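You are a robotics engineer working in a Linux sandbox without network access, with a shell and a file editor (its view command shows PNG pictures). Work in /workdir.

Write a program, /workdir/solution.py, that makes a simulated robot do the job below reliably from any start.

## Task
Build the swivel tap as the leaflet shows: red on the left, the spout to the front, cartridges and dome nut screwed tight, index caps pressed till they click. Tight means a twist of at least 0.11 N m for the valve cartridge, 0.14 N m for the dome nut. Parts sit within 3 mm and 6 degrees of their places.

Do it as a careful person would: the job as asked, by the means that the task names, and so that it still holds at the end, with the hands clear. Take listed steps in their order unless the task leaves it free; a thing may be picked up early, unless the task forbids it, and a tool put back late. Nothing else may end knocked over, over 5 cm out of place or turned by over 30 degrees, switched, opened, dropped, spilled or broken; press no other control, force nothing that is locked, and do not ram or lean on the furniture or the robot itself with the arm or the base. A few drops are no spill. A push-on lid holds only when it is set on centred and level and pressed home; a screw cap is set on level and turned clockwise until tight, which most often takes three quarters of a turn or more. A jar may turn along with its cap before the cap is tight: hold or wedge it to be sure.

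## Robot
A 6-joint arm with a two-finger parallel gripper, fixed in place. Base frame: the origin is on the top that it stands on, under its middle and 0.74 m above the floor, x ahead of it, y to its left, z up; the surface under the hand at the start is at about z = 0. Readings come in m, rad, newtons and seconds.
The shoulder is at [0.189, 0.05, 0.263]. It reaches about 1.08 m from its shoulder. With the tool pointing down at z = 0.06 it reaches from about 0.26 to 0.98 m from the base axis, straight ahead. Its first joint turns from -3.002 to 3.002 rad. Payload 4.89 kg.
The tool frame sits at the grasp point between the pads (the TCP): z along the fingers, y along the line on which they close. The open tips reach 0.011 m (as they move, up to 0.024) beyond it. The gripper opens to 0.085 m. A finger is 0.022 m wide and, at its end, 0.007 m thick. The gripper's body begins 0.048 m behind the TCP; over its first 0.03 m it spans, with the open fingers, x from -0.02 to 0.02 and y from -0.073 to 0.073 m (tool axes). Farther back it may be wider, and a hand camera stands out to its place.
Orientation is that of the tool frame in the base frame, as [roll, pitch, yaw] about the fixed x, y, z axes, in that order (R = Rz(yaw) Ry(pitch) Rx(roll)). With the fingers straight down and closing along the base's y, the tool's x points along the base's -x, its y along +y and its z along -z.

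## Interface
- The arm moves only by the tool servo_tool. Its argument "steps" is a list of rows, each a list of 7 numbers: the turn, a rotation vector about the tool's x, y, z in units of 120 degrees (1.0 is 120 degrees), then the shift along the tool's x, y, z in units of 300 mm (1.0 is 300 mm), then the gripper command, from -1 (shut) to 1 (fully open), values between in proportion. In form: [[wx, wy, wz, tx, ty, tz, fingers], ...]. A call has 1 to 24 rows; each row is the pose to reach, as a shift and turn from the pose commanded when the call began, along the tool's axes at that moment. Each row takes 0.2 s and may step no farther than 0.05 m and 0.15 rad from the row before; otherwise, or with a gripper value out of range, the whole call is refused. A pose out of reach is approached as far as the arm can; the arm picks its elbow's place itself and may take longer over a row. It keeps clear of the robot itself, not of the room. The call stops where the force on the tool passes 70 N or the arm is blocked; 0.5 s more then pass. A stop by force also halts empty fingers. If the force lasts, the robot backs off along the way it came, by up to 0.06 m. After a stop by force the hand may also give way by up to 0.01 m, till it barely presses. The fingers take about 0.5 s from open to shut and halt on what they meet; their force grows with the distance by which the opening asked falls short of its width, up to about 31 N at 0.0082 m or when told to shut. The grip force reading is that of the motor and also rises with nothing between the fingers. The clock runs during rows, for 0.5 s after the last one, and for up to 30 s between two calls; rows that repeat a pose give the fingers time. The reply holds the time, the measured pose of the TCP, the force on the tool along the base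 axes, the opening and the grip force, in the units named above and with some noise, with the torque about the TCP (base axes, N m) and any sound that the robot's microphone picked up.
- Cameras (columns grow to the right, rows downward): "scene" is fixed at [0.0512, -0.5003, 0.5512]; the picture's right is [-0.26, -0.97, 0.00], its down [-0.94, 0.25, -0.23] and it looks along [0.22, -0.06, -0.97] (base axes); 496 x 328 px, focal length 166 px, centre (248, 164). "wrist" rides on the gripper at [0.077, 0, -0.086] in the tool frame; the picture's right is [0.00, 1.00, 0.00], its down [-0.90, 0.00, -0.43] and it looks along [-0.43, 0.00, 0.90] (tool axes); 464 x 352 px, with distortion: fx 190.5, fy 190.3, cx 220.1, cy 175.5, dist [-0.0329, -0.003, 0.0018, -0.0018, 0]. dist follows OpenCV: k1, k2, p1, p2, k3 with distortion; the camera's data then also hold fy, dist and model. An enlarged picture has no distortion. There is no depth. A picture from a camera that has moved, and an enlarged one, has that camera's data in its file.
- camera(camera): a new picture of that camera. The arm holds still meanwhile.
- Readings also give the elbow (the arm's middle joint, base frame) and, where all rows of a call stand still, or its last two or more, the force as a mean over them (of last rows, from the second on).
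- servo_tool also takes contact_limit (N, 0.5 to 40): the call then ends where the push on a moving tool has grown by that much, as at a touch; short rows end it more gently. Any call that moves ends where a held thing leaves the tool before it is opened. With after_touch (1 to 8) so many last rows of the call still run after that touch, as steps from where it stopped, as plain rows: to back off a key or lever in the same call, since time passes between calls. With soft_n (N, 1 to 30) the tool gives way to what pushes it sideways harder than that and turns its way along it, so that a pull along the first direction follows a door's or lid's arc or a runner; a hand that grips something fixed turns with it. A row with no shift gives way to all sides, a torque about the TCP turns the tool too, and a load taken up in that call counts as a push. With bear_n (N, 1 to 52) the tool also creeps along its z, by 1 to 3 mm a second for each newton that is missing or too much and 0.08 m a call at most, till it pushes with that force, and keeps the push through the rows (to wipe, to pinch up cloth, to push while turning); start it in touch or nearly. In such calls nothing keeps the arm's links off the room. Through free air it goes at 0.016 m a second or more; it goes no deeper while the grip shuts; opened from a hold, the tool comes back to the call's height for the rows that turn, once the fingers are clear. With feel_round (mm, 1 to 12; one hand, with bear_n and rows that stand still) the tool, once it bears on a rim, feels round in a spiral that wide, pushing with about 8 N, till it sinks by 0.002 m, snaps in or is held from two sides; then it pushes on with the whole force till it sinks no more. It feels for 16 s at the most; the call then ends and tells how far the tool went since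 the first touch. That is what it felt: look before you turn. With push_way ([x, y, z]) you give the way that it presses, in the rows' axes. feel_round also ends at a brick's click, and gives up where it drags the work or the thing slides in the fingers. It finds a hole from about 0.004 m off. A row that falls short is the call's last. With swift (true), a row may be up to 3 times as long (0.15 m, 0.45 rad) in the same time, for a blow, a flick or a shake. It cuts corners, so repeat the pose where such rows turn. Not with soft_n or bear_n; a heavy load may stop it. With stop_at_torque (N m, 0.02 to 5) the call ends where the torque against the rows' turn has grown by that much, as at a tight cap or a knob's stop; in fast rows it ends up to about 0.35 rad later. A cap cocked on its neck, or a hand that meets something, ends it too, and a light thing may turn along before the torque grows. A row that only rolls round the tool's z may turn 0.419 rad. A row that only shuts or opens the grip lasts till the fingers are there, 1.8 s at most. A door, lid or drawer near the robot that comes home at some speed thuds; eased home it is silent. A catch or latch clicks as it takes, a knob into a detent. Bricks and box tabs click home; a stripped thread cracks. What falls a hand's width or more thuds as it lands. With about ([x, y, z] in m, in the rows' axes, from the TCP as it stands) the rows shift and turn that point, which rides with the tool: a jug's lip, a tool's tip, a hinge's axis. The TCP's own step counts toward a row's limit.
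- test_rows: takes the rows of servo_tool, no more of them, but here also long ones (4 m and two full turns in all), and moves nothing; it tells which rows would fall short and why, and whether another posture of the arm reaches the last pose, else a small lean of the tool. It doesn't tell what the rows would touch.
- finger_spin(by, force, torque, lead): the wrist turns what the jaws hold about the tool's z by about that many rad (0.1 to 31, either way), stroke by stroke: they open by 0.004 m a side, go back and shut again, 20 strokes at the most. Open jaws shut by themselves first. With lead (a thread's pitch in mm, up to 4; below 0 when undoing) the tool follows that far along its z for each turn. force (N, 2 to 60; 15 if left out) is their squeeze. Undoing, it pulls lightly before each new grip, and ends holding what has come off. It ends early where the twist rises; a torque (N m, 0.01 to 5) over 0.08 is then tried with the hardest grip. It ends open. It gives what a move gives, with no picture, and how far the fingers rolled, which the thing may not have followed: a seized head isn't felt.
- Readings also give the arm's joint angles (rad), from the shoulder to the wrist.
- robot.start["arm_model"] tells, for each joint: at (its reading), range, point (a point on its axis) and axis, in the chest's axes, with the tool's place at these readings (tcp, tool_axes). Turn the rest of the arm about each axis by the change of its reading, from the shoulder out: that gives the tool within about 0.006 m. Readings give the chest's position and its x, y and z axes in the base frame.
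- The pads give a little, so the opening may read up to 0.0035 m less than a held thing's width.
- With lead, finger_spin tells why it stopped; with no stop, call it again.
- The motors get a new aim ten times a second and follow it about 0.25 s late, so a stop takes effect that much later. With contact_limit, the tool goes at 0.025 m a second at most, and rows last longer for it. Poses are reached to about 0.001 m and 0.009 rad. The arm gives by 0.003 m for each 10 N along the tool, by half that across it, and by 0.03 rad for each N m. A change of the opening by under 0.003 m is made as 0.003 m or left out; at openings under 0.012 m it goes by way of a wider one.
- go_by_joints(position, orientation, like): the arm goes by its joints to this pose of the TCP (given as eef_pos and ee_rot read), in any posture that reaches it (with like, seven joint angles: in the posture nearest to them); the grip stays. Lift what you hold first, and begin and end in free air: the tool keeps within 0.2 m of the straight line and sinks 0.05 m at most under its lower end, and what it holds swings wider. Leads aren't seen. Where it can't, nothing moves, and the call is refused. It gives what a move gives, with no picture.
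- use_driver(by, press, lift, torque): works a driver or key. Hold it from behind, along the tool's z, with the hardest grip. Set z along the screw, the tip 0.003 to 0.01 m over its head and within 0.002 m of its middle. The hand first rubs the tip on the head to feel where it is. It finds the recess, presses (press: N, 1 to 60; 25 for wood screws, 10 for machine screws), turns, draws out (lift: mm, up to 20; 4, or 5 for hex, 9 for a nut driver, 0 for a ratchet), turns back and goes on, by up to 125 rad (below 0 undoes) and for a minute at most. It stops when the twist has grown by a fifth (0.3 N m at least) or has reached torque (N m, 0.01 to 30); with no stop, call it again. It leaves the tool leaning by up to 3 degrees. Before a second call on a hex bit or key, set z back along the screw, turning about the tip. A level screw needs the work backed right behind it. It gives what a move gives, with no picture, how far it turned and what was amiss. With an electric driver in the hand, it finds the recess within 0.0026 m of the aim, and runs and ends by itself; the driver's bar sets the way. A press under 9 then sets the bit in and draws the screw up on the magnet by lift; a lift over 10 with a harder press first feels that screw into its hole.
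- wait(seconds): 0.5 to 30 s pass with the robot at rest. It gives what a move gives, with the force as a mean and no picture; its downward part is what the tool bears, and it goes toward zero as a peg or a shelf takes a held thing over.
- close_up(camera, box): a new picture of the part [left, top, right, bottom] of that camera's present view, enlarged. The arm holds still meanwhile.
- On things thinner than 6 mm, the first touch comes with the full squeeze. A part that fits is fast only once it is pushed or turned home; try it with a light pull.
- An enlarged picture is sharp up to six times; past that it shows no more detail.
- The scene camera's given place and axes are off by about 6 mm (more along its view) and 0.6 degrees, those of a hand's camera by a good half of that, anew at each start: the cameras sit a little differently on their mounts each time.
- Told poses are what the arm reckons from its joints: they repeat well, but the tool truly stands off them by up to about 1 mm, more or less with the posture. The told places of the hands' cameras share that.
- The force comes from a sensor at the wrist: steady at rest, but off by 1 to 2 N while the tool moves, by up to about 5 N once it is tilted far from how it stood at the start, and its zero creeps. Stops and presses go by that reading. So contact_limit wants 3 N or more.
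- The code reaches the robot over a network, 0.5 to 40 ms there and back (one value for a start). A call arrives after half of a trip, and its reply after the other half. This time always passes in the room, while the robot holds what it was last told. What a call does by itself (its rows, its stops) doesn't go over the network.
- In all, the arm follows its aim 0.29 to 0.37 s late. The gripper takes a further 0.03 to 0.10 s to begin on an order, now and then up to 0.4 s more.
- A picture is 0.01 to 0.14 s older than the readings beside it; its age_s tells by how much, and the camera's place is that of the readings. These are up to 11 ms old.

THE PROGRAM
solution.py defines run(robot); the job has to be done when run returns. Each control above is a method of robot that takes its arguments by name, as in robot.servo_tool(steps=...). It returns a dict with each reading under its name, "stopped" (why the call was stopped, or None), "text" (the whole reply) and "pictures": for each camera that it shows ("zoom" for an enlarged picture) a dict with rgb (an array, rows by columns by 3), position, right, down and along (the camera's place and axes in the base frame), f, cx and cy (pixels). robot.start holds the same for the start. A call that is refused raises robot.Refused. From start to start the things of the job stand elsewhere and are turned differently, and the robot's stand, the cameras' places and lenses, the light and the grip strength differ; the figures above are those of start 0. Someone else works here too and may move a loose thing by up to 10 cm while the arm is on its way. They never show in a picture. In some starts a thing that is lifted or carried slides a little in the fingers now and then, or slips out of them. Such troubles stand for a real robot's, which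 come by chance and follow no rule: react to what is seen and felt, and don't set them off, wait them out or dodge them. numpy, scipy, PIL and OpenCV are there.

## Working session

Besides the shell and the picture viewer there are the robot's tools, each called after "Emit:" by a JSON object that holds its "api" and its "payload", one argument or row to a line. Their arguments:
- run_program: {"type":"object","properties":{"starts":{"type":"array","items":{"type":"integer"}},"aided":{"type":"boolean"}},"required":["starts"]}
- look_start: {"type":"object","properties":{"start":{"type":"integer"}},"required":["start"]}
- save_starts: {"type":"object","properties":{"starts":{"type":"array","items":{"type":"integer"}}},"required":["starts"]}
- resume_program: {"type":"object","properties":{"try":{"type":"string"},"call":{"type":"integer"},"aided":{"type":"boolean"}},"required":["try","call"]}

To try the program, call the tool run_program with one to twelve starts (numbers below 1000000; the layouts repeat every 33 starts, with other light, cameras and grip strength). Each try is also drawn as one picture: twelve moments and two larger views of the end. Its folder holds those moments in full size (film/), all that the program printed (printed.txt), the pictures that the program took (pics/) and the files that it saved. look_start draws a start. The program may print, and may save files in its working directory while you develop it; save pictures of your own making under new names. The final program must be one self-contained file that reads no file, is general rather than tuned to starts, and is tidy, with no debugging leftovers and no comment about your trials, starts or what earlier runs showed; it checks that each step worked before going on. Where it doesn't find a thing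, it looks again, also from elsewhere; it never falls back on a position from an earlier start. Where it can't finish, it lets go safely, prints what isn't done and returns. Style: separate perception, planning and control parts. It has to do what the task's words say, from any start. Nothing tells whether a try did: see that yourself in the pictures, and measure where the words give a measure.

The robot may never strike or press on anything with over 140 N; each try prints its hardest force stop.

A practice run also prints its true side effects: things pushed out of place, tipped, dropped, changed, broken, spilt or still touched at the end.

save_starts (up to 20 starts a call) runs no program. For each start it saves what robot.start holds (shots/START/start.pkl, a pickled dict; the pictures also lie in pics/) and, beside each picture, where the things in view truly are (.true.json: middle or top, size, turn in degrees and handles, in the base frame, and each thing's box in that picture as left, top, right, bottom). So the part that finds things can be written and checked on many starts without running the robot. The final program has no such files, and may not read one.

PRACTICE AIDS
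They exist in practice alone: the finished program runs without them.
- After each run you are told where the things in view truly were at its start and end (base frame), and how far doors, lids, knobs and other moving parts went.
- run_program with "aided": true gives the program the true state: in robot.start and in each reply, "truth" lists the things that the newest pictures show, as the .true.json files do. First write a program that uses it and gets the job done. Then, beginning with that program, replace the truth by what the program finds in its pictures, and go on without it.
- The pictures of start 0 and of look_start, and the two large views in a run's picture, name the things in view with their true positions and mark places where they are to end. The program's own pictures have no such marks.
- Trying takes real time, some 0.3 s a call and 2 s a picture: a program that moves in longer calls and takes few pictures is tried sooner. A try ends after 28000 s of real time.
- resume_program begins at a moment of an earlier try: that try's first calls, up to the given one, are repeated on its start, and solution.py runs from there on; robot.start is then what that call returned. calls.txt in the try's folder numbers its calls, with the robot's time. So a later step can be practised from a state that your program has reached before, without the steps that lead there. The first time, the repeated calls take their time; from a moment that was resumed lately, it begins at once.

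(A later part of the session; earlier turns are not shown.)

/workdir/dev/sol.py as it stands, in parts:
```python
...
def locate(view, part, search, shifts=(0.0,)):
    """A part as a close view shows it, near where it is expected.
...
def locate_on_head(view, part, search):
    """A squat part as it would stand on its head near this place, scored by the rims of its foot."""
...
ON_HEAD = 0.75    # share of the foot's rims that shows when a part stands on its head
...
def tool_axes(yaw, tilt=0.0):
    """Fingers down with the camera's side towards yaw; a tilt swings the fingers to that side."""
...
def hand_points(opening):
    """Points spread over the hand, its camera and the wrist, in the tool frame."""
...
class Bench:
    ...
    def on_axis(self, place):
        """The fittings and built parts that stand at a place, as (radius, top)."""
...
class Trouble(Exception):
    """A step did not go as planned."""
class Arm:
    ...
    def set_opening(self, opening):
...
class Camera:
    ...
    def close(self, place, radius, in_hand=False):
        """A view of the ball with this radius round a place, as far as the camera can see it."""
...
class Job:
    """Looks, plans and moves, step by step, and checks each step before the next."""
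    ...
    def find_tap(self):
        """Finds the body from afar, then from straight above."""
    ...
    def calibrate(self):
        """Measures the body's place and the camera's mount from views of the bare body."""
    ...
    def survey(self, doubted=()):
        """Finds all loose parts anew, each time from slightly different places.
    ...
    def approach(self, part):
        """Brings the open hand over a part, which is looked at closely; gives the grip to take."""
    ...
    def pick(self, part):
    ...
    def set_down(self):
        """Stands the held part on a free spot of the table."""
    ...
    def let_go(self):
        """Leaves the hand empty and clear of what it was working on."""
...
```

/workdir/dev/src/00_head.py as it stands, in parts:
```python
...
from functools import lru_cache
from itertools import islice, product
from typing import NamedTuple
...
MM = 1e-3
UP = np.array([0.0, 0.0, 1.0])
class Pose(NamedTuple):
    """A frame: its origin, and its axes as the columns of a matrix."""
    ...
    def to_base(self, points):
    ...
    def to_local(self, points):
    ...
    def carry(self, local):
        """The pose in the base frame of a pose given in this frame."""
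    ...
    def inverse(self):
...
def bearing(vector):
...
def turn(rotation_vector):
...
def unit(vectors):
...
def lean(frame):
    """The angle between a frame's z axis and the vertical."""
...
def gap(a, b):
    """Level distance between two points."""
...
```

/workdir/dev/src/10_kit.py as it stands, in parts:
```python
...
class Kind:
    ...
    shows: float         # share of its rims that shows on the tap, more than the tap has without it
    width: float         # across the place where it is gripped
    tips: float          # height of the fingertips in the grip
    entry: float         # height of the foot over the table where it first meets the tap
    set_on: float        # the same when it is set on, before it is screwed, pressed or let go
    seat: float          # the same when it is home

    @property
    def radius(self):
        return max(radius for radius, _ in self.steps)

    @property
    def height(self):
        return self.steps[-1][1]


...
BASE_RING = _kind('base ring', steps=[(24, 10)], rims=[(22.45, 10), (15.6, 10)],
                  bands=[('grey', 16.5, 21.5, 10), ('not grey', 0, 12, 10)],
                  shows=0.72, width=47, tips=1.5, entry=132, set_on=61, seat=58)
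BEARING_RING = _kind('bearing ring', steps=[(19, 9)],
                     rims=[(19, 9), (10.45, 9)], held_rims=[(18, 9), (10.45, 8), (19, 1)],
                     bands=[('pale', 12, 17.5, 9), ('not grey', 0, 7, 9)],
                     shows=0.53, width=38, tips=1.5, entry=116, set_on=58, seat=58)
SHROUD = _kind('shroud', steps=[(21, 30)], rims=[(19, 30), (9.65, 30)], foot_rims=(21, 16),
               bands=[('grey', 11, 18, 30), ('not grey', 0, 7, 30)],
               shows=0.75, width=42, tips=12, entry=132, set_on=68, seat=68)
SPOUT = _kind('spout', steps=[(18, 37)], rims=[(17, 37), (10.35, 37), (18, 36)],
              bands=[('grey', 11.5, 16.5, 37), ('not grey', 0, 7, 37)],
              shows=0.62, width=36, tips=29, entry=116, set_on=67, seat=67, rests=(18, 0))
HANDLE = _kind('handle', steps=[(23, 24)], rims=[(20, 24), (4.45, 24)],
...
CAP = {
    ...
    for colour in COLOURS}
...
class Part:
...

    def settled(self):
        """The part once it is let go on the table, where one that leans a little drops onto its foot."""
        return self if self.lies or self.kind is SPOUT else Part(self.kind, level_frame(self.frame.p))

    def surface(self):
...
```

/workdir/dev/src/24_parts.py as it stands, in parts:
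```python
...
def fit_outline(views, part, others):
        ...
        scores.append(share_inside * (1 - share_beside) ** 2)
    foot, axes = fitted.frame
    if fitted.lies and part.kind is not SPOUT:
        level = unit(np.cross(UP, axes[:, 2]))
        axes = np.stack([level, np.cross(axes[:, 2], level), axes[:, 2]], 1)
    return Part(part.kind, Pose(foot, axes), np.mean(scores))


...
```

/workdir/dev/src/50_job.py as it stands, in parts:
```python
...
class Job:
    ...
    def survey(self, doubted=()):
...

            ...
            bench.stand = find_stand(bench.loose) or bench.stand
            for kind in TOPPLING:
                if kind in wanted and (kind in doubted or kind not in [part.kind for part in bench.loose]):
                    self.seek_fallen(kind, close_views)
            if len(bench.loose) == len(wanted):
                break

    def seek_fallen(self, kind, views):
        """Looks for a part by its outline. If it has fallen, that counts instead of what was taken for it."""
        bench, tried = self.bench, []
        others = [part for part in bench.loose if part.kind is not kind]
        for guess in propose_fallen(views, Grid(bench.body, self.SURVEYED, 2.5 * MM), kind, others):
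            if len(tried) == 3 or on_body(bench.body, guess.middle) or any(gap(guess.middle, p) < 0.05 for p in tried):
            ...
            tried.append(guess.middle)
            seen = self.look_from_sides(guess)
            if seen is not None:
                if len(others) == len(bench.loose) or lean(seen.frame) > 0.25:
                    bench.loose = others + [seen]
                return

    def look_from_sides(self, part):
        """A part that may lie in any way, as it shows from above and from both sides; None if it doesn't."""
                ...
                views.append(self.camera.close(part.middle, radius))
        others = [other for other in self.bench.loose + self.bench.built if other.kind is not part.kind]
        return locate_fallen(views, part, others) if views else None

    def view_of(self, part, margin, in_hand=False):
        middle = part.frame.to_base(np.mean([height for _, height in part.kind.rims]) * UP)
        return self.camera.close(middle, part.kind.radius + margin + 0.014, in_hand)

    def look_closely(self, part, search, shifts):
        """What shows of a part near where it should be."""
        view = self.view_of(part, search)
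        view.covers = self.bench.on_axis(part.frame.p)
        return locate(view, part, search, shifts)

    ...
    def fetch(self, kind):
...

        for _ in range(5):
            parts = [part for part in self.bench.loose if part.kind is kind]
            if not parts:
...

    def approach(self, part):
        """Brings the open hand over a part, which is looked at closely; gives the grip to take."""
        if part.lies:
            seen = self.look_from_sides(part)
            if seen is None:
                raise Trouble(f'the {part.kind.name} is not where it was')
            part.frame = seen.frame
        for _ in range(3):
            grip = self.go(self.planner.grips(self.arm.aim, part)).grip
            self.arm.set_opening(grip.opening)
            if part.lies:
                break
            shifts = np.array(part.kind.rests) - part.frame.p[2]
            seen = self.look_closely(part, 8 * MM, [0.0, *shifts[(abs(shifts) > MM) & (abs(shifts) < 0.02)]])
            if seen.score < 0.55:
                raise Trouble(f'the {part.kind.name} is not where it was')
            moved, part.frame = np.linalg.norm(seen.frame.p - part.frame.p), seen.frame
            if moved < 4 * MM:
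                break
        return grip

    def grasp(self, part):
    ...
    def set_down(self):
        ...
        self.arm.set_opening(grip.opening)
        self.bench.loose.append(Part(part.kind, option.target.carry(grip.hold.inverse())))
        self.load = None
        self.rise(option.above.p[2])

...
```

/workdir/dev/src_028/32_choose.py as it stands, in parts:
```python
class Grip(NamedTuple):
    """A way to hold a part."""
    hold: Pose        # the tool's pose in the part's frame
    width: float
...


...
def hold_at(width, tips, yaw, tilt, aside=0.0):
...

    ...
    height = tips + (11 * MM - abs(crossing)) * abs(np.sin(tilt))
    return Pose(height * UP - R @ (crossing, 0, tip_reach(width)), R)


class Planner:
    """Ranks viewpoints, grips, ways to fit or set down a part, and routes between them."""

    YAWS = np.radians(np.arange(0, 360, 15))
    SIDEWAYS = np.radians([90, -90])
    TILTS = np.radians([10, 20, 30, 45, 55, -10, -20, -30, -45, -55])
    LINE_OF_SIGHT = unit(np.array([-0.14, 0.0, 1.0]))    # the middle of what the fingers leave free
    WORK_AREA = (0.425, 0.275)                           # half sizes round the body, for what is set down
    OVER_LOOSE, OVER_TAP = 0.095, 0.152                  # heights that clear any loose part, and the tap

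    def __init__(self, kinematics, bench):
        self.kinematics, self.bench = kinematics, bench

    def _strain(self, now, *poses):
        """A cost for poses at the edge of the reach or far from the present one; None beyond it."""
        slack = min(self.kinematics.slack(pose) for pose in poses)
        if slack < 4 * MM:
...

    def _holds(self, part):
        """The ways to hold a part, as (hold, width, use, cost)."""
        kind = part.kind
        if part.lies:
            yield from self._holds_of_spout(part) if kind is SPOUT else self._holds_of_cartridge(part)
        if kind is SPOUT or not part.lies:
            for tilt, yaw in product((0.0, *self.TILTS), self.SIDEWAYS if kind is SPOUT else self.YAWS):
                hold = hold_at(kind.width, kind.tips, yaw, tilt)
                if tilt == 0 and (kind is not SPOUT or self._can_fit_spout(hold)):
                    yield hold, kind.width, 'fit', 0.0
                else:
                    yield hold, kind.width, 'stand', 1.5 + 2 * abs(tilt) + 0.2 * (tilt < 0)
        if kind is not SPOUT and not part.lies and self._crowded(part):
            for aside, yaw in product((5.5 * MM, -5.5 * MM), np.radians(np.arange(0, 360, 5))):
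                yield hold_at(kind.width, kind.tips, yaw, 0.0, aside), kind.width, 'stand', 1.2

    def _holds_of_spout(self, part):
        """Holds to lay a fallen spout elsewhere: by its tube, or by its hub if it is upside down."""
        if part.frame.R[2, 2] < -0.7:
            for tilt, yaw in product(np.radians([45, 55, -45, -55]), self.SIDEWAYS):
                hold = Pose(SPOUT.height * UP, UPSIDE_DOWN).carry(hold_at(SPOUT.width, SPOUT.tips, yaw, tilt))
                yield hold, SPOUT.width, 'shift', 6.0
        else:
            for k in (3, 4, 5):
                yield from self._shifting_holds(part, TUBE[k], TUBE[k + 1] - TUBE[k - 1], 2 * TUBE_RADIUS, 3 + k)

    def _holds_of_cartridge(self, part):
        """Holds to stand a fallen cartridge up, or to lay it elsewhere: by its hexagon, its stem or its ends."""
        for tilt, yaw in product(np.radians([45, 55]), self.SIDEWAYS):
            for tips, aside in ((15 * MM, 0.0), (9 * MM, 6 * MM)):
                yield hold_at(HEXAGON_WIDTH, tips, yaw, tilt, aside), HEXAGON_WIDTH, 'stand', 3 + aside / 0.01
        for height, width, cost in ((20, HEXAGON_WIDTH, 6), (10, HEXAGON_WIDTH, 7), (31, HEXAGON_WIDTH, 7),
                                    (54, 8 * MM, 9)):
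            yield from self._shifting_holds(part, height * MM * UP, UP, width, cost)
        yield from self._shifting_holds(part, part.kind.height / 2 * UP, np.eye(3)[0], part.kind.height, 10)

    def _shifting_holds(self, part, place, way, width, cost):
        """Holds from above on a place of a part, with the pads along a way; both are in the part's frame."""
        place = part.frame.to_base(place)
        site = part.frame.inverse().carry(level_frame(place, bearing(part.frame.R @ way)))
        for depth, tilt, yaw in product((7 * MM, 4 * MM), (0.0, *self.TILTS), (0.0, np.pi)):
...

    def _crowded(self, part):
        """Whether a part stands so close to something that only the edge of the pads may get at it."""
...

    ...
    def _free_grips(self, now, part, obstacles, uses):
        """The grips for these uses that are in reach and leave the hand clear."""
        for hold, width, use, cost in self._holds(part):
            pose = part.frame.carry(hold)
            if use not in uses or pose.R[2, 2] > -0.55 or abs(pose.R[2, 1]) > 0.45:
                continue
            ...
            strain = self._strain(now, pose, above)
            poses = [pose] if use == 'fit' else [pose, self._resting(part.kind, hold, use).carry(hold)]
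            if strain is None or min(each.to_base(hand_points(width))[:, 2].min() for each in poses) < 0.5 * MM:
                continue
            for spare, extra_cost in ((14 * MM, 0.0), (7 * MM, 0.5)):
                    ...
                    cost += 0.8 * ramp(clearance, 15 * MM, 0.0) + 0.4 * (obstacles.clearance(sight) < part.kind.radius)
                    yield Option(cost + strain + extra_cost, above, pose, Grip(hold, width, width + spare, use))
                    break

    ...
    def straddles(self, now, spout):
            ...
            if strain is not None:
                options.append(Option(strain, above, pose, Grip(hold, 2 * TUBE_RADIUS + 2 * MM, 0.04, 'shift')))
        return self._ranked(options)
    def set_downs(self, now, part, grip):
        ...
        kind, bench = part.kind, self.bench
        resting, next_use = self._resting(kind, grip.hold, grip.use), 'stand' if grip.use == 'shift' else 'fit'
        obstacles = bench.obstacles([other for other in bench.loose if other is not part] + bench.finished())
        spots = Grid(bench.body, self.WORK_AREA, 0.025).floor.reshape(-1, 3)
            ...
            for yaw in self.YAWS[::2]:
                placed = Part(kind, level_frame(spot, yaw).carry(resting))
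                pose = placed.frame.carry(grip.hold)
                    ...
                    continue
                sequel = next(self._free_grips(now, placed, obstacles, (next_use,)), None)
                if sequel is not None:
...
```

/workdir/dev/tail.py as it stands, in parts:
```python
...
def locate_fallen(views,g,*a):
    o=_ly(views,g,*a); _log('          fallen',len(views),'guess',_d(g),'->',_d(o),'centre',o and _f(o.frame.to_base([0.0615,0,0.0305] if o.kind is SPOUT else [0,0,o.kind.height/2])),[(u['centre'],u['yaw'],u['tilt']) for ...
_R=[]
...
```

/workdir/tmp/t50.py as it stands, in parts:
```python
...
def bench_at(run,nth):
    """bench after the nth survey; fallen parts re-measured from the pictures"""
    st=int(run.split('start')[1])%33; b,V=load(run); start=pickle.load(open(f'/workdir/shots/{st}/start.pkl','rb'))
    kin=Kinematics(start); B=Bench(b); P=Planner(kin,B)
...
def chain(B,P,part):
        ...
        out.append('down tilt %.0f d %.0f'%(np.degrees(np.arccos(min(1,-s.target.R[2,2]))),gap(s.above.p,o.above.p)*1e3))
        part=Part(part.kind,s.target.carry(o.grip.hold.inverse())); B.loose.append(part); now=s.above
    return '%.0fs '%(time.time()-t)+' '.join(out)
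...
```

```bash
cd /workdir; cat > tmp/ed.py <<'E'
def edit(p,*pairs):
    p='/workdir/dev/src/'+p; s=open(p).read()
    for a,b in pairs:
        assert s.count(a)==1,(p,a,s.count(a))
        s=s.replace(a,b)
    open(p,'w').write(s)
E
cd tmp; python3 - <<'E'
from ed import edit
import os; os.chdir('/workdir')
edit('32_choose.py',
('''    width: float
    opening: float    # of the fingers as they come and go
    use: str          # 'fit' it to the tap, 'stand' it on the table first, or only 'shift' it as it lies


USES = ('fit', 'stand', 'shift')
''','''    width: float
    use: str                 # one of USES
    rest: Pose = None        # the part's frame as it is set down at the origin
    opening: float = None    # of the fingers as they come and go


# What a grip is for, each the way to the one before: to fit a part to the tap, to stand it on its foot,
# to lay it on its side, or only to shift it on its head.
USES = ('fit', 'stand', 'lay', 'shift')
'''),
("    hold: Pose        # the tool's","    hold: Pose               # the tool's"),
("    return Pose(height * UP - R @ (crossing, 0, tip_reach(width)), R)\n",'''    return Pose(height * UP - R @ (crossing, 0, tip_reach(width)), R)


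def hold_across(kind, R, leans):
    """The tool's pose with these axes round a squat part, as deep as the table lets the fingertips
    reach while the part leans about its x axis by each of these angles."""
    asides, depths = np.linspace(-8, 8, 17) * MM, 6 * MM
    for angle in leans:
        up = (turn([angle, 0, 0]) @ R)[2]
        middle = kind.radius * np.sin(angle) + kind.height / 2 * abs(np.cos(angle))
        depths = np.minimum(depths, (middle - 1.5 * MM - asides * up[0] - 11 * MM * abs(up[0])) / -up[2])
    best = np.argmax(depths - 0.1 * abs(asides))
    return Pose(kind.height / 2 * UP + R @ (-asides[best], 0, depths[best] - tip_reach(kind.width)), R)


def resting(kind, axes):
    """The frame over the origin in which a part with these axes touches the table."""
    return Pose(-Part(kind, Pose(np.zeros(3), axes)).surface()[:, 2].min() * UP, axes)
'''))

s=open('dev/src/32_choose.py').read()
i=s.index("    def _holds(self, part):"); j=s.index("    def _crowded(self, part):")
s=s[:i]+'''    def _holds(self, part):
        """The ways to hold a part, as (grip, cost)."""
        if not part.lies:
            return self._upright_holds(part)
        if part.kind is SPOUT:
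            return chain(self._holds_of_spout(part), self._upright_holds(part))
        return self._holds_of_cartridge(part) if part.kind in TOPPLING else self._holds_of_cylinder(part)

    def _upright_holds(self, part):
        """Holds on a part from its top: straight ones to fit it, and others to stand it elsewhere."""
        kind = part.kind
        rest = resting(kind, turn([0, NOSE_DIP * (kind is SPOUT), 0]))
        for tilt, yaw in product((0.0, *self.TILTS), self.SIDEWAYS if kind is SPOUT else self.YAWS):
            hold = hold_at(kind.width, kind.tips, yaw, tilt)
            if tilt == 0 and (kind is not SPOUT or self._can_fit_spout(hold)):
                yield Grip(hold, kind.width, 'fit', rest), 0.0
            else:
                yield Grip(hold, kind.width, 'stand', rest), 1.5 + 2 * abs(tilt) + 0.2 * (tilt < 0)
        if kind is not SPOUT and self._crowded(part):
            for aside, yaw in product((5.5 * MM, -5.5 * MM), np.radians(np.arange(0, 360, 5))):
                yield Grip(hold_at(kind.width, kind.tips, yaw, 0.0, aside), kind.width, 'stand', rest), 1.2

    def _holds_of_spout(self, part):
        """Holds to lay a fallen spout elsewhere: by its tube, or by its hub if it is on its head."""
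        if part.on_head:
            for tilt, yaw in product(np.radians([45, 55, -45, -55]), self.SIDEWAYS):
                hold = Pose(SPOUT.height * UP, UPSIDE_DOWN).carry(hold_at(SPOUT.width, SPOUT.tips, yaw, tilt))
                yield self._to_lay(SPOUT, hold, SPOUT.width), 6.0
        else:
            for k in (3, 4, 5):
                yield from self._laying_holds(part, TUBE[k], TUBE[k + 1] - TUBE[k - 1], 2 * TUBE_RADIUS, 3 + k)

    def _holds_of_cartridge(self, part):
        """Holds to stand a fallen cartridge up, or to lay it elsewhere: by its hexagon, its stem or its ends."""
        for tilt, yaw in product(np.radians([45, 55]), self.SIDEWAYS):
            for tips, aside in ((15 * MM, 0.0), (9 * MM, 6 * MM)):
                hold = hold_at(HEXAGON_WIDTH, tips, yaw, tilt, aside)
                yield Grip(hold, HEXAGON_WIDTH, 'stand', resting(part.kind, np.eye(3))), 3 + aside / 0.01
        for height, width, cost in ((20, HEXAGON_WIDTH, 6), (10, HEXAGON_WIDTH, 7), (31, HEXAGON_WIDTH, 7),
                                    (54, 8 * MM, 9)):
            yield from self._laying_holds(part, height * MM * UP, UP, width, cost)
        yield from self._laying_holds(part, part.kind.height / 2 * UP, np.eye(3)[0], part.kind.height, 10)

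    def _holds_of_cylinder(self, part):
        """Holds to turn a squat part from its head onto its side, or from there till it drops onto its foot;
        and holds to take it where there is room for that."""
        kind, before = part.kind, lean(part.frame)
        use, after = ('lay', np.pi / 2) if part.on_head else ('stand', np.radians(25))
        for tilt, side in product(np.radians([10, 22, 35, 45, 55]), (1, -1)):
            last_tilt = before - after - tilt
            if abs(last_tilt) < np.radians(56):
                R = turn([-before, 0, 0]) @ tool_axes(side * np.pi / 2, side * tilt)
                hold, rest = hold_across(kind, R, (before, after)), resting(kind, turn([after, 0, 0]))
                for spun in (level_frame((0, 0), yaw) for yaw in (self.YAWS if part.on_head else (0.0,))):
                    yield Grip(spun.carry(hold), kind.width, use, rest.carry(spun.inverse())), 3 + abs(tilt - last_tilt)
        if part.on_head:
            flip = Pose(kind.height * UP, UPSIDE_DOWN)
            for grip, cost in self._upright_holds(part.turned_over()):
                yield Grip(flip.carry(grip.hold), kind.width, 'shift', flip), 6 + cost
        else:
            yield from self._laying_holds(part, kind.height / 2 * UP, UP, kind.width, 6)
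            yield from self._laying_holds(part, kind.height / 2 * UP, np.eye(3)[0], kind.height, 7)

    def _laying_holds(self, part, place, way, width, cost):
        """Holds from above on a place of a part, with the pads along a way; both are in the part's frame."""
        place = part.frame.to_base(place)
        site = part.frame.inverse().carry(level_frame(place, bearing(part.frame.R @ way)))
        for depth, tilt, yaw in product((7 * MM, 4 * MM), (0.0, *self.TILTS), (0.0, np.pi)):
            hold = site.carry(hold_at(width, max(place[2] - depth, 1.5 * MM), yaw, tilt))
            yield self._to_lay(part.kind, hold, width), cost + 2 * abs(tilt) + 0.5 * (depth < 5 * MM)

    @staticmethod
    def _to_lay(kind, hold, width):
        return Grip(hold, width, 'lay', resting(kind, min(on_its_side(kind), key=lambda R: (R @ hold.R)[2, 2])))

'''+s[j:]
open('dev/src/32_choose.py','w').write(s)
edit('32_choose.py',
('''        for hold, width, use, cost in self._holds(part):
            pose = part.frame.carry(hold)
            if use not in uses or''','''        for grip, cost in self._holds(part):
            pose, width = part.frame.carry(grip.hold), grip.width
            if grip.use not in uses or'''),
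('''            poses = [pose] if use == 'fit' else [pose, self._resting(part.kind, hold, use).carry(hold)]
            if strain is None or min(each.to_base(hand_points(width))[:, 2].min() for each in poses) < 0.5 * MM:
''','''            lowest = min(each.to_base(hand_points(width))[:, 2].min() for each in (pose, grip.rest.carry(grip.hold)))
            if strain is None or lowest < 0.5 * MM:
'''),
("Grip(hold, width, width + spare, use))","grip._replace(opening=width + spare))"),
("Grip(hold, 2 * TUBE_RADIUS + 2 * MM, 0.04, 'shift')","Grip(hold, 2 * TUBE_RADIUS + 2 * MM, 'fit', opening=0.04)"),
("        resting, next_use = self._resting(kind, grip.hold, grip.use), 'stand' if grip.use == 'shift' else 'fit'\n",
 "        next_use = USES[max(USES.index(grip.use) - 1, 0)]\n"),
("level_frame(spot, yaw).carry(resting))","level_frame(spot, yaw).carry(grip.rest))"),
("self._free_grips(now, placed, obstacles, (next_use,))","self._free_grips(now, placed.settled(), obstacles, (next_use,))"),
)
edit('00_head.py',("from itertools import islice, product","from itertools import chain, islice, product"))
edit('10_kit.py',('''    @property
    def middle(self):''','''    @property
    def on_head(self):
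        return self.frame.R[2, 2] < -0.7

    @property
    def middle(self):'''))

edit('50_job.py',
('''            for kind in TOPPLING:
                if kind in wanted and (kind in doubted or kind not in [part.kind for part in bench.loose]):
                    self.seek_fallen(kind, close_views)
''','''            for kind in dict.fromkeys(wanted):
                sure = [part for part in bench.loose
                        if part.kind is not kind or kind not in doubted or kind not in TOPPLING and part.score > 0.45]
                if sum(part.kind is kind for part in sure) < wanted.count(kind):
                    self.seek_fallen(kind, close_views, sure)
'''),
('''    def seek_fallen(self, kind, views):
        """Looks for a part by its outline. If it has fallen, that counts instead of what was taken for it."""
        bench, tried = self.bench, []
        others = [part for part in bench.loose if part.kind is not kind]
''','''    def seek_fallen(self, kind, views, others):
        """Looks for a part by its outline, among others. If it has fallen, that counts, not what was taken for it."""
        bench, tried = self.bench, []
'''),
('''            seen = self.look_from_sides(guess)
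            if seen is not None:
                if len(others) == len(bench.loose) or lean(seen.frame) > 0.25:
''','''            seen = self.look_from_sides(guess, others)
            if seen is not None:
                if lean(seen.frame) > 0.25 or all(gap(seen.frame.p, part.frame.p) > 0.01 for part in bench.loose):
'''),
("    def look_from_sides(self, part):","    def look_from_sides(self, part, others):"),
('''        others = [other for other in self.bench.loose + self.bench.built if other.kind is not part.kind]
        return locate_fallen(views, part, others) if views else None''','''        return locate_fallen(views, part, others + self.bench.built) if views else None'''),
("        for _ in range(5):\n            parts =","        for _ in range(8):\n            parts ="),
('''        if part.lies:
            seen = self.look_from_sides(part)
            if seen is None:
                raise Trouble(f'the {part.kind.name} is not where it was')
            part.frame = seen.frame
        for _ in range(3):
            grip = self.go(self.planner.grips(self.arm.aim, part)).grip
            self.arm.set_opening(grip.opening)
            if part.lies:
                break
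            shifts = np.array(part.kind.rests) - part.frame.p[2]
            seen = self.look_closely(part, 8 * MM, [0.0, *shifts[(abs(shifts) > MM) & (abs(shifts) < 0.02)]])
            if seen.score < 0.55:
                raise Trouble(f'the {part.kind.name} is not where it was')
            moved, part.frame = np.linalg.norm(seen.frame.p - part.frame.p), seen.frame
            if moved < 4 * MM:
                break
        return grip
''','''        in_doubt = part.lies
        for _ in range(4):
            if in_doubt:
                seen = self.look_from_sides(part, [other for other in self.bench.loose if other is not part])
                if seen is None:
                    break
                part.frame = seen.frame
            grip = self.go(self.planner.grips(self.arm.aim, part)).grip
            self.arm.set_opening(grip.opening)
            if part.lies:
                return grip
            view, shifts = self.view_of(part, 8 * MM), np.array(part.kind.rests) - part.frame.p[2]
            seen = locate(view, part, 8 * MM, [0.0, *shifts[(abs(shifts) > MM) & (abs(shifts) < 0.02)]])
            in_doubt = seen.score < 0.55 or locate_on_head(view, part, 8 * MM).score > ON_HEAD
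            if not in_doubt:
                moved, part.frame = np.linalg.norm(seen.frame.p - part.frame.p), seen.frame
                if moved < 4 * MM:
                    return grip
        raise Trouble(f'the {part.kind.name} is not where it was')
'''),
('''        return self.camera.close(middle, part.kind.radius + margin + 0.014, in_hand)
''','''        view = self.camera.close(middle, part.kind.radius + margin + 0.014, in_hand)
        view.covers = [] if in_hand else self.bench.on_axis(part.frame.p)
        return view
'''),
('''        view = self.view_of(part, search)
        view.covers = self.bench.on_axis(part.frame.p)
        return locate(view, part, search, shifts)''','''        return locate(self.view_of(part, search), part, search, shifts)'''),
("option.target.carry(grip.hold.inverse())))\n        self.load = None","option.target.carry(grip.hold.inverse())).settled())\n        self.load = None"),
)
E
cd ../dev; ./build.sh trace.py; cd ../tmp; sed -i 's/s.target.carry(o.grip.hold.inverse())); B/s.target.carry(o.grip.hold.inverse())).settled(); B/' t50.py; cat > t58.py <<'E'
from t50 import *
B,P,V=bench_at('029_start39',0); L0=list(B.loose)
for kind in (CAP['red'],SHROUD,BEARING_RING,BASE_RING,HANDLE,NUT):
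    for mode in ('side','head'):
        B.loose=list(L0); p=next(p for p in B.loose if p.kind is kind); B.loose.remove(p)
        q=p.turned_over() if mode=='head' else Part(kind,level_frame(p.frame.p,0.7).carry(resting(kind,on_its_side(kind)[0])))
        B.loose.append(q); g=P.grips(P.over_tap(0.2),q)[0].grip
        print(kind.name,mode,'middle in tool',np.round((g.hold.to_local(kind.height/2*UP)-tip_reach(g.width)*UP)*1e3,1),chain(B,P,q),flush=True)
E
python3 t58.py
```

```text
2266 ../solution.py
red cap side middle in tool [ 2.   0.  -3.1] 1s stand(56 opts, cost 3.4, hand tilt 22, w 19 open 33) down tilt 43 d 170 fit(178 opts, cost 0.0, hand tilt 0, w 19 open 33)
red cap head middle in tool [-2.   0.   1.9] 7s lay(206 opts, cost 3.0, hand tilt 45, w 19 open 33) NO SPOT
shroud side middle in tool [-0.  0. -6.] 1s stand(67 opts, cost 3.4, hand tilt 22, w 42 open 56) down tilt 43 d 239 fit(188 opts, cost 0.0, hand tilt 0, w 42 open 56)
shroud head middle in tool [-0. -0. -6.] 7s lay(187 opts, cost 3.0, hand tilt 45, w 42 open 56) NO SPOT
bearing ring side middle in tool [ 5.5  0.  -5.5] 1s lay(28 opts, cost 7.1, hand tilt 20, w 38 open 52) down tilt 20 d 104 stand(60 opts, cost 3.1, hand tilt 35, w 38 open 52) down tilt 30 d 38 fit(177 opts, cost 0.0, hand tilt 0, w 38 open 52)
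bearing ring head middle in tool [ 8.  -0.  -1.2] 7s lay(129 opts, cost 3.0, hand tilt 45, w 38 open 52) NO SPOT
base ring side middle in tool [-0.  0. -6.] 1s stand(67 opts, cost 3.4, hand tilt 22, w 47 open 61) down tilt 43 d 47 fit(182 opts, cost 0.0, hand tilt 0, w 47 open 61)
base ring head middle in tool [ 8.  -0.  -1.9] 7s lay(216 opts, cost 3.0, hand tilt 45, w 47 open 61) NO SPOT
handle side middle in tool [-0. -0. -6.] 1s stand(40 opts, cost 4.1, hand tilt 35, w 45 open 59) down tilt 30 d 83 fit(206 opts, cost 0.0, hand tilt 0, w 45 open 59)
handle head middle in tool [ 3.  0. -6.] 8s lay(128 opts, cost 3.0, hand tilt 45, w 45 open 59) NO SPOT
dome nut side middle in tool [-0. -0. -6.] 1s stand(59 opts, cost 3.4, hand tilt 22, w 33 open 47) down tilt 43 d 228 fit(178 opts, cost 0.0, hand tilt 0, w 33 open 47)
dome nut head middle in tool [-5.   0.  -5.9] 6s lay(149 opts, cost 3.1, hand tilt 45, w 33 open 47) NO SPOT
```

```bash
cd /workdir/tmp; python3 - <<'E'
from ed import edit
edit('10_kit.py',
('''    def settled(self):
        """The part once it is let go on the table, where one that leans a little drops onto its foot."""
        return self if self.lies or self.kind is SPOUT else Part(self.kind, level_frame(self.frame.p))
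''','''    def levelled(self):
        """The same part; if it is round and lies on its side, with its x axis level."""
        foot, axes = self.frame
        if self.kind is SPOUT or not self.lies or axes[2, 2] < -0.999:
            return self
        level = unit(np.cross(UP, axes[:, 2]))
        return Part(self.kind, Pose(foot, np.stack([level, np.cross(axes[:, 2], level), axes[:, 2]], 1)), self.score)

    def settled(self):
        """The part once it is let go on the table, where one that leans a little drops onto its foot."""
        return self.levelled() if self.lies or self.kind is SPOUT else Part(self.kind, level_frame(self.frame.p))
'''))
edit('24_parts.py',('''    foot, axes = fitted.frame
    if fitted.lies and part.kind is not SPOUT:
        level = unit(np.cross(UP, axes[:, 2]))
        axes = np.stack([level, np.cross(axes[:, 2], level), axes[:, 2]], 1)
    return Part(part.kind, Pose(foot, axes), np.mean(scores))
''','''    return Part(part.kind, fitted.frame, np.mean(scores)).levelled()
'''))
E
cd ../dev; ./build.sh trace.py; cd ../tmp; python3 t58.py | grep head; cat > ../dev/exp_flip.py <<'E'


def run(robot):
    robot=Rec(robot); _R[:]=[robot]; job=Job(robot)
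    def tr(name,c):
        T=[u for u in robot.truth or [] if np.linalg.norm(np.array(u['centre'])-c)<0.04]; return [(u['name'],u['centre'],u['yaw'],u['tilt']) for u in T]
    try:
        job.find_tap(); job.calibrate(); job.survey(); B=job.bench
        for kind in (CAP['red'],SHROUD,NUT,HANDLE,BASE_RING,BEARING_RING):
            part=next(p for p in B.loose if p.kind is kind)
            try:
                job.approach(part); part.frame=part.turned_over().frame
                def ap(part):
                    grip=job.go(job.planner.grips(job.arm.aim,part)).grip; job.arm.set_opening(grip.opening); return grip
                job.approach=ap
                for stage in range(3):
                    job.pick(part); use=job.load.grip.use; job.set_down(); part=B.loose[-1]
                    seen=job.look_from_sides(part,B.loose[:-1])
                    _log('FLIP',kind.name,use,'#',robot.n,_d(part),_f(part.middle),'->',_d(seen),seen and _f(seen.middle),tr(kind.name,part.middle))
                    if use=='stand': break
                    if seen is not None: part.frame=seen.frame
                job.go(job.planner.grips(job.arm.aim,part)); job.view_of(part,8*MM); _log('FLIP close',robot.n)
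            except Trouble as e: _log('FLIP fail',e); job.let_go()
            finally: job.__dict__.pop('approach',None)
    except Exception: _log(_tb.format_exc()); print(_tb.format_exc()[-600:])
    finally:
        b=job.bench.body
        _pk.dump(dict(pics=robot.pics,body=None if b is None else tuple(b),mount=tuple(job.camera.mount)),open('d.pkl','wb'))
E
cd ../dev; python3 - <<'E'
s=open('trace.py').read()
s=s.replace("if ('swivel' if g.kind is SPOUT else 'valve c') in u['name']]","if np.linalg.norm(np.array(u['centre'])-(o or g).middle)<0.04]")
s=s.replace("_R=[]\n","""_lo=locate
def locate(view,part,*a):
    o=_lo(view,part,*a); t=_R[0].tag
    if t and t[-1]=='grasp':
        c=part.frame.to_base([0.0615,0,0.0305] if part.kind is SPOUT else [0,0,part.kind.height/2]); u=min(_R[0].truth or [dict(name='',centre=[0,0,0],yaw=0,tilt=0)],key=lambda u:np.linalg.norm(u['centre']-c))
        _log('          close #%d'%_R[0].n,_d(part),'->',_d(o),'head %.2f'%locate_on_head(view,part,8*MM).score,'truth',u['centre'],u['yaw'],u['tilt'])
    return o
_R=[]
""")
open('trace.py','w').write(s)
E
cat trace.py exp_flip.py > tail.py; ./build.sh tail.py
```

```text
2270 ../solution.py
red cap head middle in tool [-2.   0.   1.9] 2s lay(206 opts, cost 3.0, hand tilt 45, w 19 open 33) down tilt 45 d 216 stand(62 opts, cost 3.1, hand tilt 35, w 19 open 33) down tilt 30 d 76 fit(183 opts, cost 0.0, hand tilt 0, w 19 open 33)
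shroud head middle in tool [-0. -0. -6.] 2s lay(187 opts, cost 3.0, hand tilt 45, w 42 open 56) down tilt 45 d 220 stand(76 opts, cost 3.1, hand tilt 35, w 42 open 56) down tilt 30 d 49 fit(180 opts, cost 0.0, hand tilt 0, w 42 open 56)
bearing ring head middle in tool [ 8.  -0.  -1.2] 1s lay(129 opts, cost 3.0, hand tilt 45, w 38 open 52) down tilt 45 d 89 stand(60 opts, cost 3.1, hand tilt 35, w 38 open 52) down tilt 30 d 32 fit(185 opts, cost 0.0, hand tilt 0, w 38 open 52)
base ring head middle in tool [ 8.  -0.  -1.9] 1s lay(216 opts, cost 3.0, hand tilt 45, w 47 open 61) down tilt 45 d 35 stand(61 opts, cost 3.1, hand tilt 35, w 47 open 61) down tilt 30 d 63 fit(176 opts, cost 0.0, hand tilt 0, w 47 open 61)
handle head middle in tool [ 3.  0. -6.] 2s lay(128 opts, cost 3.0, hand tilt 45, w 45 open 59) down tilt 45 d 49 stand(84 opts, cost 3.1, hand tilt 35, w 45 open 59) down tilt 30 d 27 fit(199 opts, cost 0.0, hand tilt 0, w 45 open 59)
dome nut head middle in tool [-5.   0.  -5.9] 2s lay(149 opts, cost 3.1, hand tilt 45, w 33 open 47) down tilt 45 d 203 stand(66 opts, cost 3.2, hand tilt 35, w 33 open 47) down tilt 30 d 63 fit(192 opts, cost 0.0, hand tilt 0, w 33 open 47)
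2305 ../solution.py
```

Emit:
{"api": "run_program", "payload": {
  "starts": [39,45],
  "aided": true
}}

```text
start 39: the program ran to its end; ended at 624 s after 423 calls; force stops 0; side effects: none; picture: runs/030_start39/film.png
truly, at the start (base frame, m): base ring middle [0.455, 0.268, 0.005], turned -31.0 degrees; valve shroud middle [0.639, 0.164, 0.015], turned -127.0 degrees; fluted handle middle [0.45, 0.369, 0.012], turned 53.0 degrees; base ring middle [0.795, 0.317, 0.005], turned -8.0 degrees; valve shroud middle [0.394, 0.089, 0.015], turned 53.0 degrees; fluted handle middle [0.56, 0.381, 0.012], turned -39.0 degrees; bearing ring middle [0.841, 0.48, 0.005], turned 165.0 degrees; swivel spout middle [0.354, -0.085, 0.048], turned -109.0 degrees; valve cartridge middle [0.464, -0.044, 0.041], turned -130.0 degrees; index cap middle [0.591, 0.086, 0.006], turned -160.0 degrees; valve cartridge middle [0.499, -0.002, 0.041], turned -130.0 degrees; index cap middle [0.652, 0.077, 0.006], turned -120.0 degrees; dome nut middle [0.385, 0.012, 0.01], turned -113.0 degrees; peg stand middle [0.451, -0.059, 0.027], turned -130.0 degrees; masking tape roll middle [0.451, -0.409, 0.012], turned -135.0 degrees
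truly, at the end (base frame, m):

start 45: the program ran to its end; ended at 615 s after 426 calls; force stops 0; side effects: none; picture: runs/030_start45/film.png
truly, at the start (base frame, m): base ring middle [0.417, -0.117, 0.005], turned -117.0 degrees; valve shroud middle [0.596, -0.031, 0.015], turned -20.0 degrees; fluted handle middle [0.777, -0.375, 0.012], turned 135.0 degrees; base ring middle [0.844, -0.172, 0.005], turned -105.0 degrees; valve shroud middle [0.515, -0.427, 0.015], turned -125.0 degrees; fluted handle middle [0.369, -0.237, 0.012], turned -90.0 degrees; bearing ring middle [0.719, -0.224, 0.005], turned -164.0 degrees; swivel spout middle [0.157, -0.369, 0.048], turned -155.0 degrees; valve cartridge middle [0.263, -0.418, 0.041], turned -175.0 degrees; index cap middle [0.549, -0.345, 0.006], turned -99.0 degrees; valve cartridge middle [0.318, -0.413, 0.041], turned -175.0 degrees; index cap middle [0.395, -0.322, 0.006], turned 163.0 degrees; dome nut middle [0.281, -0.256, 0.01], turned 137.0 degrees
truly, at the end (base frame, m): base ring middle [0.417, -0.117, 0.005], turned -117.0 degrees; valve shroud middle [0.523, 0.004, 0.015], turned -105.0 degrees; fluted handle middle [0.784, -0.286, 0.012], turned 145.0 degrees; base ring middle [0.85, -0.069, 0.005], turned 25.0 degrees; valve shroud middle [0.515, -0.427, 0.015], turned -125.0 degrees; fluted handle middle [0.369, -0.237, 0.012], turned -90.0 degrees; bearing ring middle [0.827, -0.196, 0.005], turned -75.0 degrees; swivel spout middle [0.157, -0.369, 0.048], turned -155.0 degrees; valve cartridge middle [0.263, -0.418, 0.041], turned -175.0 degrees; index cap middle [0.654, -0.37, 0.006], turned -114.0 degrees; valve cartridge middle [0.318, -0.413, 0.041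], turned -175.0 degrees; index cap middle [0.395, -0.322, 0.006], turned 163.0 degrees; dome nut middle [0.426, -0.393, 0.01], turned -15.0 degrees
```

```bash
cd /workdir; ls dev dev/src runs | head -120; wc -l dev/src/*; grep FLIP runs/030_*/log.txt | cut -c1-220
```

```text
dev:
build.sh
collect.py
exp1.py
exp_drop.py
exp_fall.py
exp_flip.py
exp_round.py
inject.py
lib0.py
probe.py
sol.py
src
src_021
src_028
tail.py
trace.py
vis0.py

dev/src:
00_head.py
10_kit.py
20_view.py
22_rims.py
24_parts.py
30_plan.py
32_choose.py
40_control.py
50_job.py

runs:
002_start1
003_start5
004_start5
005_start5
006_start5
007_start5
008_start5
009_start5
010_start5
011_start5
012_start5
013_start5
014_start2
015_start0
015_start1
015_start10
015_start12
015_start13
015_start16
015_start18
015_start19
015_start3
015_start8
016_start10
017_start0
017_start10
017_start13
017_start15
017_start18
018_start5
019_start0
019_start1
019_start10
019_start11
019_start2
019_start3
019_start4
019_start6
019_start7
019_start9
020_start0
020_start10
020_start13
020_start16
020_start19
020_start2
020_start3
020_start8
021_start10
021_start12
021_start14
021_start15
021_start17
021_start18
021_start7
021_start8
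022_start10
022_start8
023_start33
023_start34
023_start35
023_start36
023_start37
023_start38
023_start39
023_start40
023_start42
023_start44
023_start46
023_start49
024_start12
024_start16
024_start2
024_start7
024_start9
025_start1
025_start12
025_start16
025_start17
025_start5
025_start7
025_start9
026_start1
026_start11
026_start15
026_start18
026_start3
026_start6
027_start11
    95 dev/src/00_head.py
   209 dev/src/10_kit.py
   160 dev/src/20_view.py
   246 dev/src/22_rims.py
   339 dev/src/24_parts.py
   177 dev/src/30_plan.py
   316 dev/src/32_choose.py
   174 dev/src/40_control.py
   483 dev/src/50_job.py
  2199 total
runs/030_start39/log.txt:FLIP red cap lay # 78 <red cap [560.2, -101.1, 9.5] lean 90.0 yaw 150.0 s 1.00> [563.5, -95.5, 9.5] -> <red cap [560.9, -99.5, 9.1] lean 91.0 yaw 153.3 s 0.86> [563.8, -93.7, 9.0] [('index cap', 
runs/030_start39/log.txt:FLIP fail the fingers did not close on the red cap as they should
runs/030_start39/log.txt:FLIP shroud lay # 127 <shroud [720.2, 375.9, 21.0] lean 90.0 yaw 30.0 s 1.00> [727.7, 362.9, 21.0] -> <shroud [718.7, 374.8, 19.9] lean 90.5 yaw 30.5 s 0.79> [726.4, 361.9, 19.7] [('valve shroud'
runs/030_start39/log.txt:FLIP shroud stand # 153 <shroud [755.6, 411.2, 0.0] lean 0.0 yaw 0.0 s 1.00> [755.6, 411.2, 15.0] -> <shroud [754.4, 404.2, 5.1] lean 11.5 yaw 91.6 s 0.70> [756.2, 406.6, 19.8] [('valve shroud', 
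runs/030_start39/log.txt:FLIP close 156
runs/030_start39/log.txt:FLIP dome nut lay # 187 <dome nut [560.6, 75.7, 17.0] lean 90.0 yaw -60.0 s 1.00> [551.7, 70.6, 17.0] -> <dome nut [558.7, 76.3, 15.5] lean 89.8 yaw -54.9 s 0.69> [550.3, 70.4, 15.6] [('dome nut'
runs/030_start39/log.txt:FLIP dome nut stand # 220 <dome nut [631.4, 146.3, 0.0] lean 0.0 yaw 0.0 s 1.00> [631.4, 146.3, 10.2] -> <dome nut [631.1, 144.8, 24.7] lean 169.2 yaw 102.5 s 0.88> [633.0, 145.2, 14.6] []
runs/030_start39/log.txt:FLIP close 223
runs/030_start39/log.txt:FLIP handle lay # 252 <handle [437.4, 411.8, 23.0] lean 90.0 yaw 90.0 s 1.00> [449.4, 411.8, 23.0] -> <handle [437.4, 418.9, 24.1] lean 90.4 yaw 88.3 s 0.85> [449.4, 418.6, 24.0] []
runs/030_start39/log.txt:FLIP handle stand # 284 <handle [472.9, 447.1, 0.0] lean 0.0 yaw 0.0 s 1.00> [472.9, 447.1, 12.0] -> <handle [467.9, 450.6, 0.2] lean 1.6 yaw -157.6 s 0.84> [468.2, 450.4, 12.2] []
runs/030_start39/log.txt:FLIP close 287
runs/030_start39/log.txt:FLIP base ring lay # 324 <base ring [755.4, 305.1, 24.0] lean 90.0 yaw 180.0 s 1.00> [755.4, 310.1, 24.0] -> <base ring [755.8, 307.1, 23.0] lean 90.2 yaw 179.6 s 0.72> [755.8, 312.1, 23.0] []
runs/030_start39/log.txt:FLIP base ring stand # 352 <base ring [808.5, 322.7, 0.0] lean 0.0 yaw 0.0 s 1.00> [808.5, 322.7, 5.0] -> <base ring [807.8, 322.3, 5.4] lean 11.9 yaw 50.3 s 0.50> [808.7, 322.8, 10.3] []
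runs/030_start39/log.txt:FLIP close 355
runs/030_start39/log.txt:FLIP bearing ring lay # 392 <bearing ring [702.8, 499.7, 19.0] lean 90.0 yaw 30.0 s 1.00> [705.0, 495.8, 19.0] -> <bearing ring [705.0, 500.7, 20.6] lean 90.2 yaw 29.3 s 0.89> [707.2, 496.8, 20.6
runs/030_start39/log.txt:FLIP bearing ring stand # 420 <bearing ring [667.4, 464.4, 0.0] lean 0.0 yaw 0.0 s 1.00> [667.4, 464.4, 4.5] -> <bearing ring [671.3, 465.4, 0.0] lean 0.0 yaw 0.0 s 0.97> [671.3, 465.4, 4.5] []
runs/030_start39/log.txt:FLIP close 423
runs/030_start45/log.txt:FLIP red cap lay # 86 <red cap [599.6, -368.4, 9.5] lean 90.0 yaw 90.0 s 1.00> [606.1, -368.4, 9.5] -> <red cap [599.8, -368.9, 10.5] lean 90.3 yaw 93.4 s 0.87> [606.2, -368.5, 10.5] [('index cap
runs/030_start45/log.txt:FLIP red cap stand # 110 <red cap [649.6, -368.5, 0.0] lean 0.0 yaw 0.0 s 1.00> [649.6, -368.5, 6.5] -> <red cap [654.0, -370.5, 13.0] lean 180.0 yaw 0.0 s 0.83> [654.0, -370.5, 6.5] [('index cap
runs/030_start45/log.txt:FLIP close 113
runs/030_start45/log.txt:FLIP shroud lay # 142 <shroud [575.2, 6.6, 21.0] lean 90.0 yaw -60.0 s 1.00> [562.2, -0.9, 21.0] -> <shroud [578.2, -0.3, 19.7] lean 90.2 yaw -60.2 s 0.83> [565.2, -7.8, 19.6] [('valve shroud', [
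runs/030_start45/log.txt:FLIP shroud stand # 170 <shroud [525.2, 6.7, 0.0] lean 0.0 yaw 0.0 s 1.00> [525.2, 6.7, 15.0] -> <shroud [520.3, 6.0, 4.7] lean 10.2 yaw 43.7 s 0.70> [522.2, 4.2, 19.5] [('valve shroud', [0.523, 
runs/030_start45/log.txt:FLIP close 173
runs/030_start45/log.txt:FLIP dome nut lay # 199 <dome nut [299.8, -293.0, 17.0] lean 90.0 yaw -30.0 s 1.00> [294.6, -301.8, 17.0] -> <dome nut [301.7, -294.8, 16.4] lean 92.3 yaw -34.7 s 0.71> [295.8, -303.3, 15.9] [('d
runs/030_start45/log.txt:FLIP dome nut stand # 227 <dome nut [424.6, -393.2, 0.0] lean 0.0 yaw 0.0 s 1.00> [424.6, -393.2, 10.2] -> <dome nut [424.2, -396.5, 4.4] lean 11.4 yaw 62.2 s 0.88> [425.1, -394.6, 14.4] [('dome 
runs/030_start45/log.txt:FLIP close 230
runs/030_start45/log.txt:FLIP handle lay # 265 <handle [749.7, -343.7, 23.0] lean 90.0 yaw 150.0 s 1.00> [755.7, -333.3, 23.0] -> <handle [748.7, -343.3, 23.7] lean 90.3 yaw 151.4 s 0.85> [754.5, -332.8, 23.6] [('fluted 
runs/030_start45/log.txt:FLIP handle stand # 290 <handle [774.8, -293.7, 0.0] lean 0.0 yaw 0.0 s 1.00> [774.8, -293.7, 12.0] -> <handle [784.7, -286.6, 26.2] lean 172.8 yaw -126.9 s 0.85> [783.5, -285.7, 14.3] [('fluted 
runs/030_start45/log.txt:FLIP close 293
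runs/030_start45/log.txt:FLIP base ring lay # 325 <base ring [850.0, -118.8, 24.0] lean 90.0 yaw 150.0 s 1.00> [852.5, -114.5, 24.0] -> <base ring [848.5, -118.7, 22.8] lean 90.0 yaw 150.3 s 0.73> [851.0, -114.4, 22.8] [
runs/030_start45/log.txt:FLIP base ring stand # 355 <base ring [850.1, -68.8, 0.0] lean 0.0 yaw 0.0 s 1.00> [850.1, -68.8, 5.0] -> <base ring [848.6, -70.4, 5.2] lean 13.7 yaw 3.9 s 0.51> [849.7, -69.9, 10.1] [('base rin
runs/030_start45/log.txt:FLIP close 358
runs/030_start45/log.txt:FLIP bearing ring lay # 396 <bearing ring [774.9, -193.7, 19.0] lean 90.0 yaw 30.0 s 1.00> [777.2, -197.6, 19.0] -> <bearing ring [774.1, -192.6, 20.5] lean 90.4 yaw 29.5 s 0.94> [776.3, -196.5, 
runs/030_start45/log.txt:FLIP bearing ring stand # 423 <bearing ring [824.9, -193.8, 0.0] lean 0.0 yaw 0.0 s 1.00> [824.9, -193.8, 4.5] -> <bearing ring [826.6, -196.7, 0.0] lean 0.0 yaw 0.0 s 0.98> [826.6, -196.7, 4.5] 
runs/030_start45/log.txt:FLIP close 426
```

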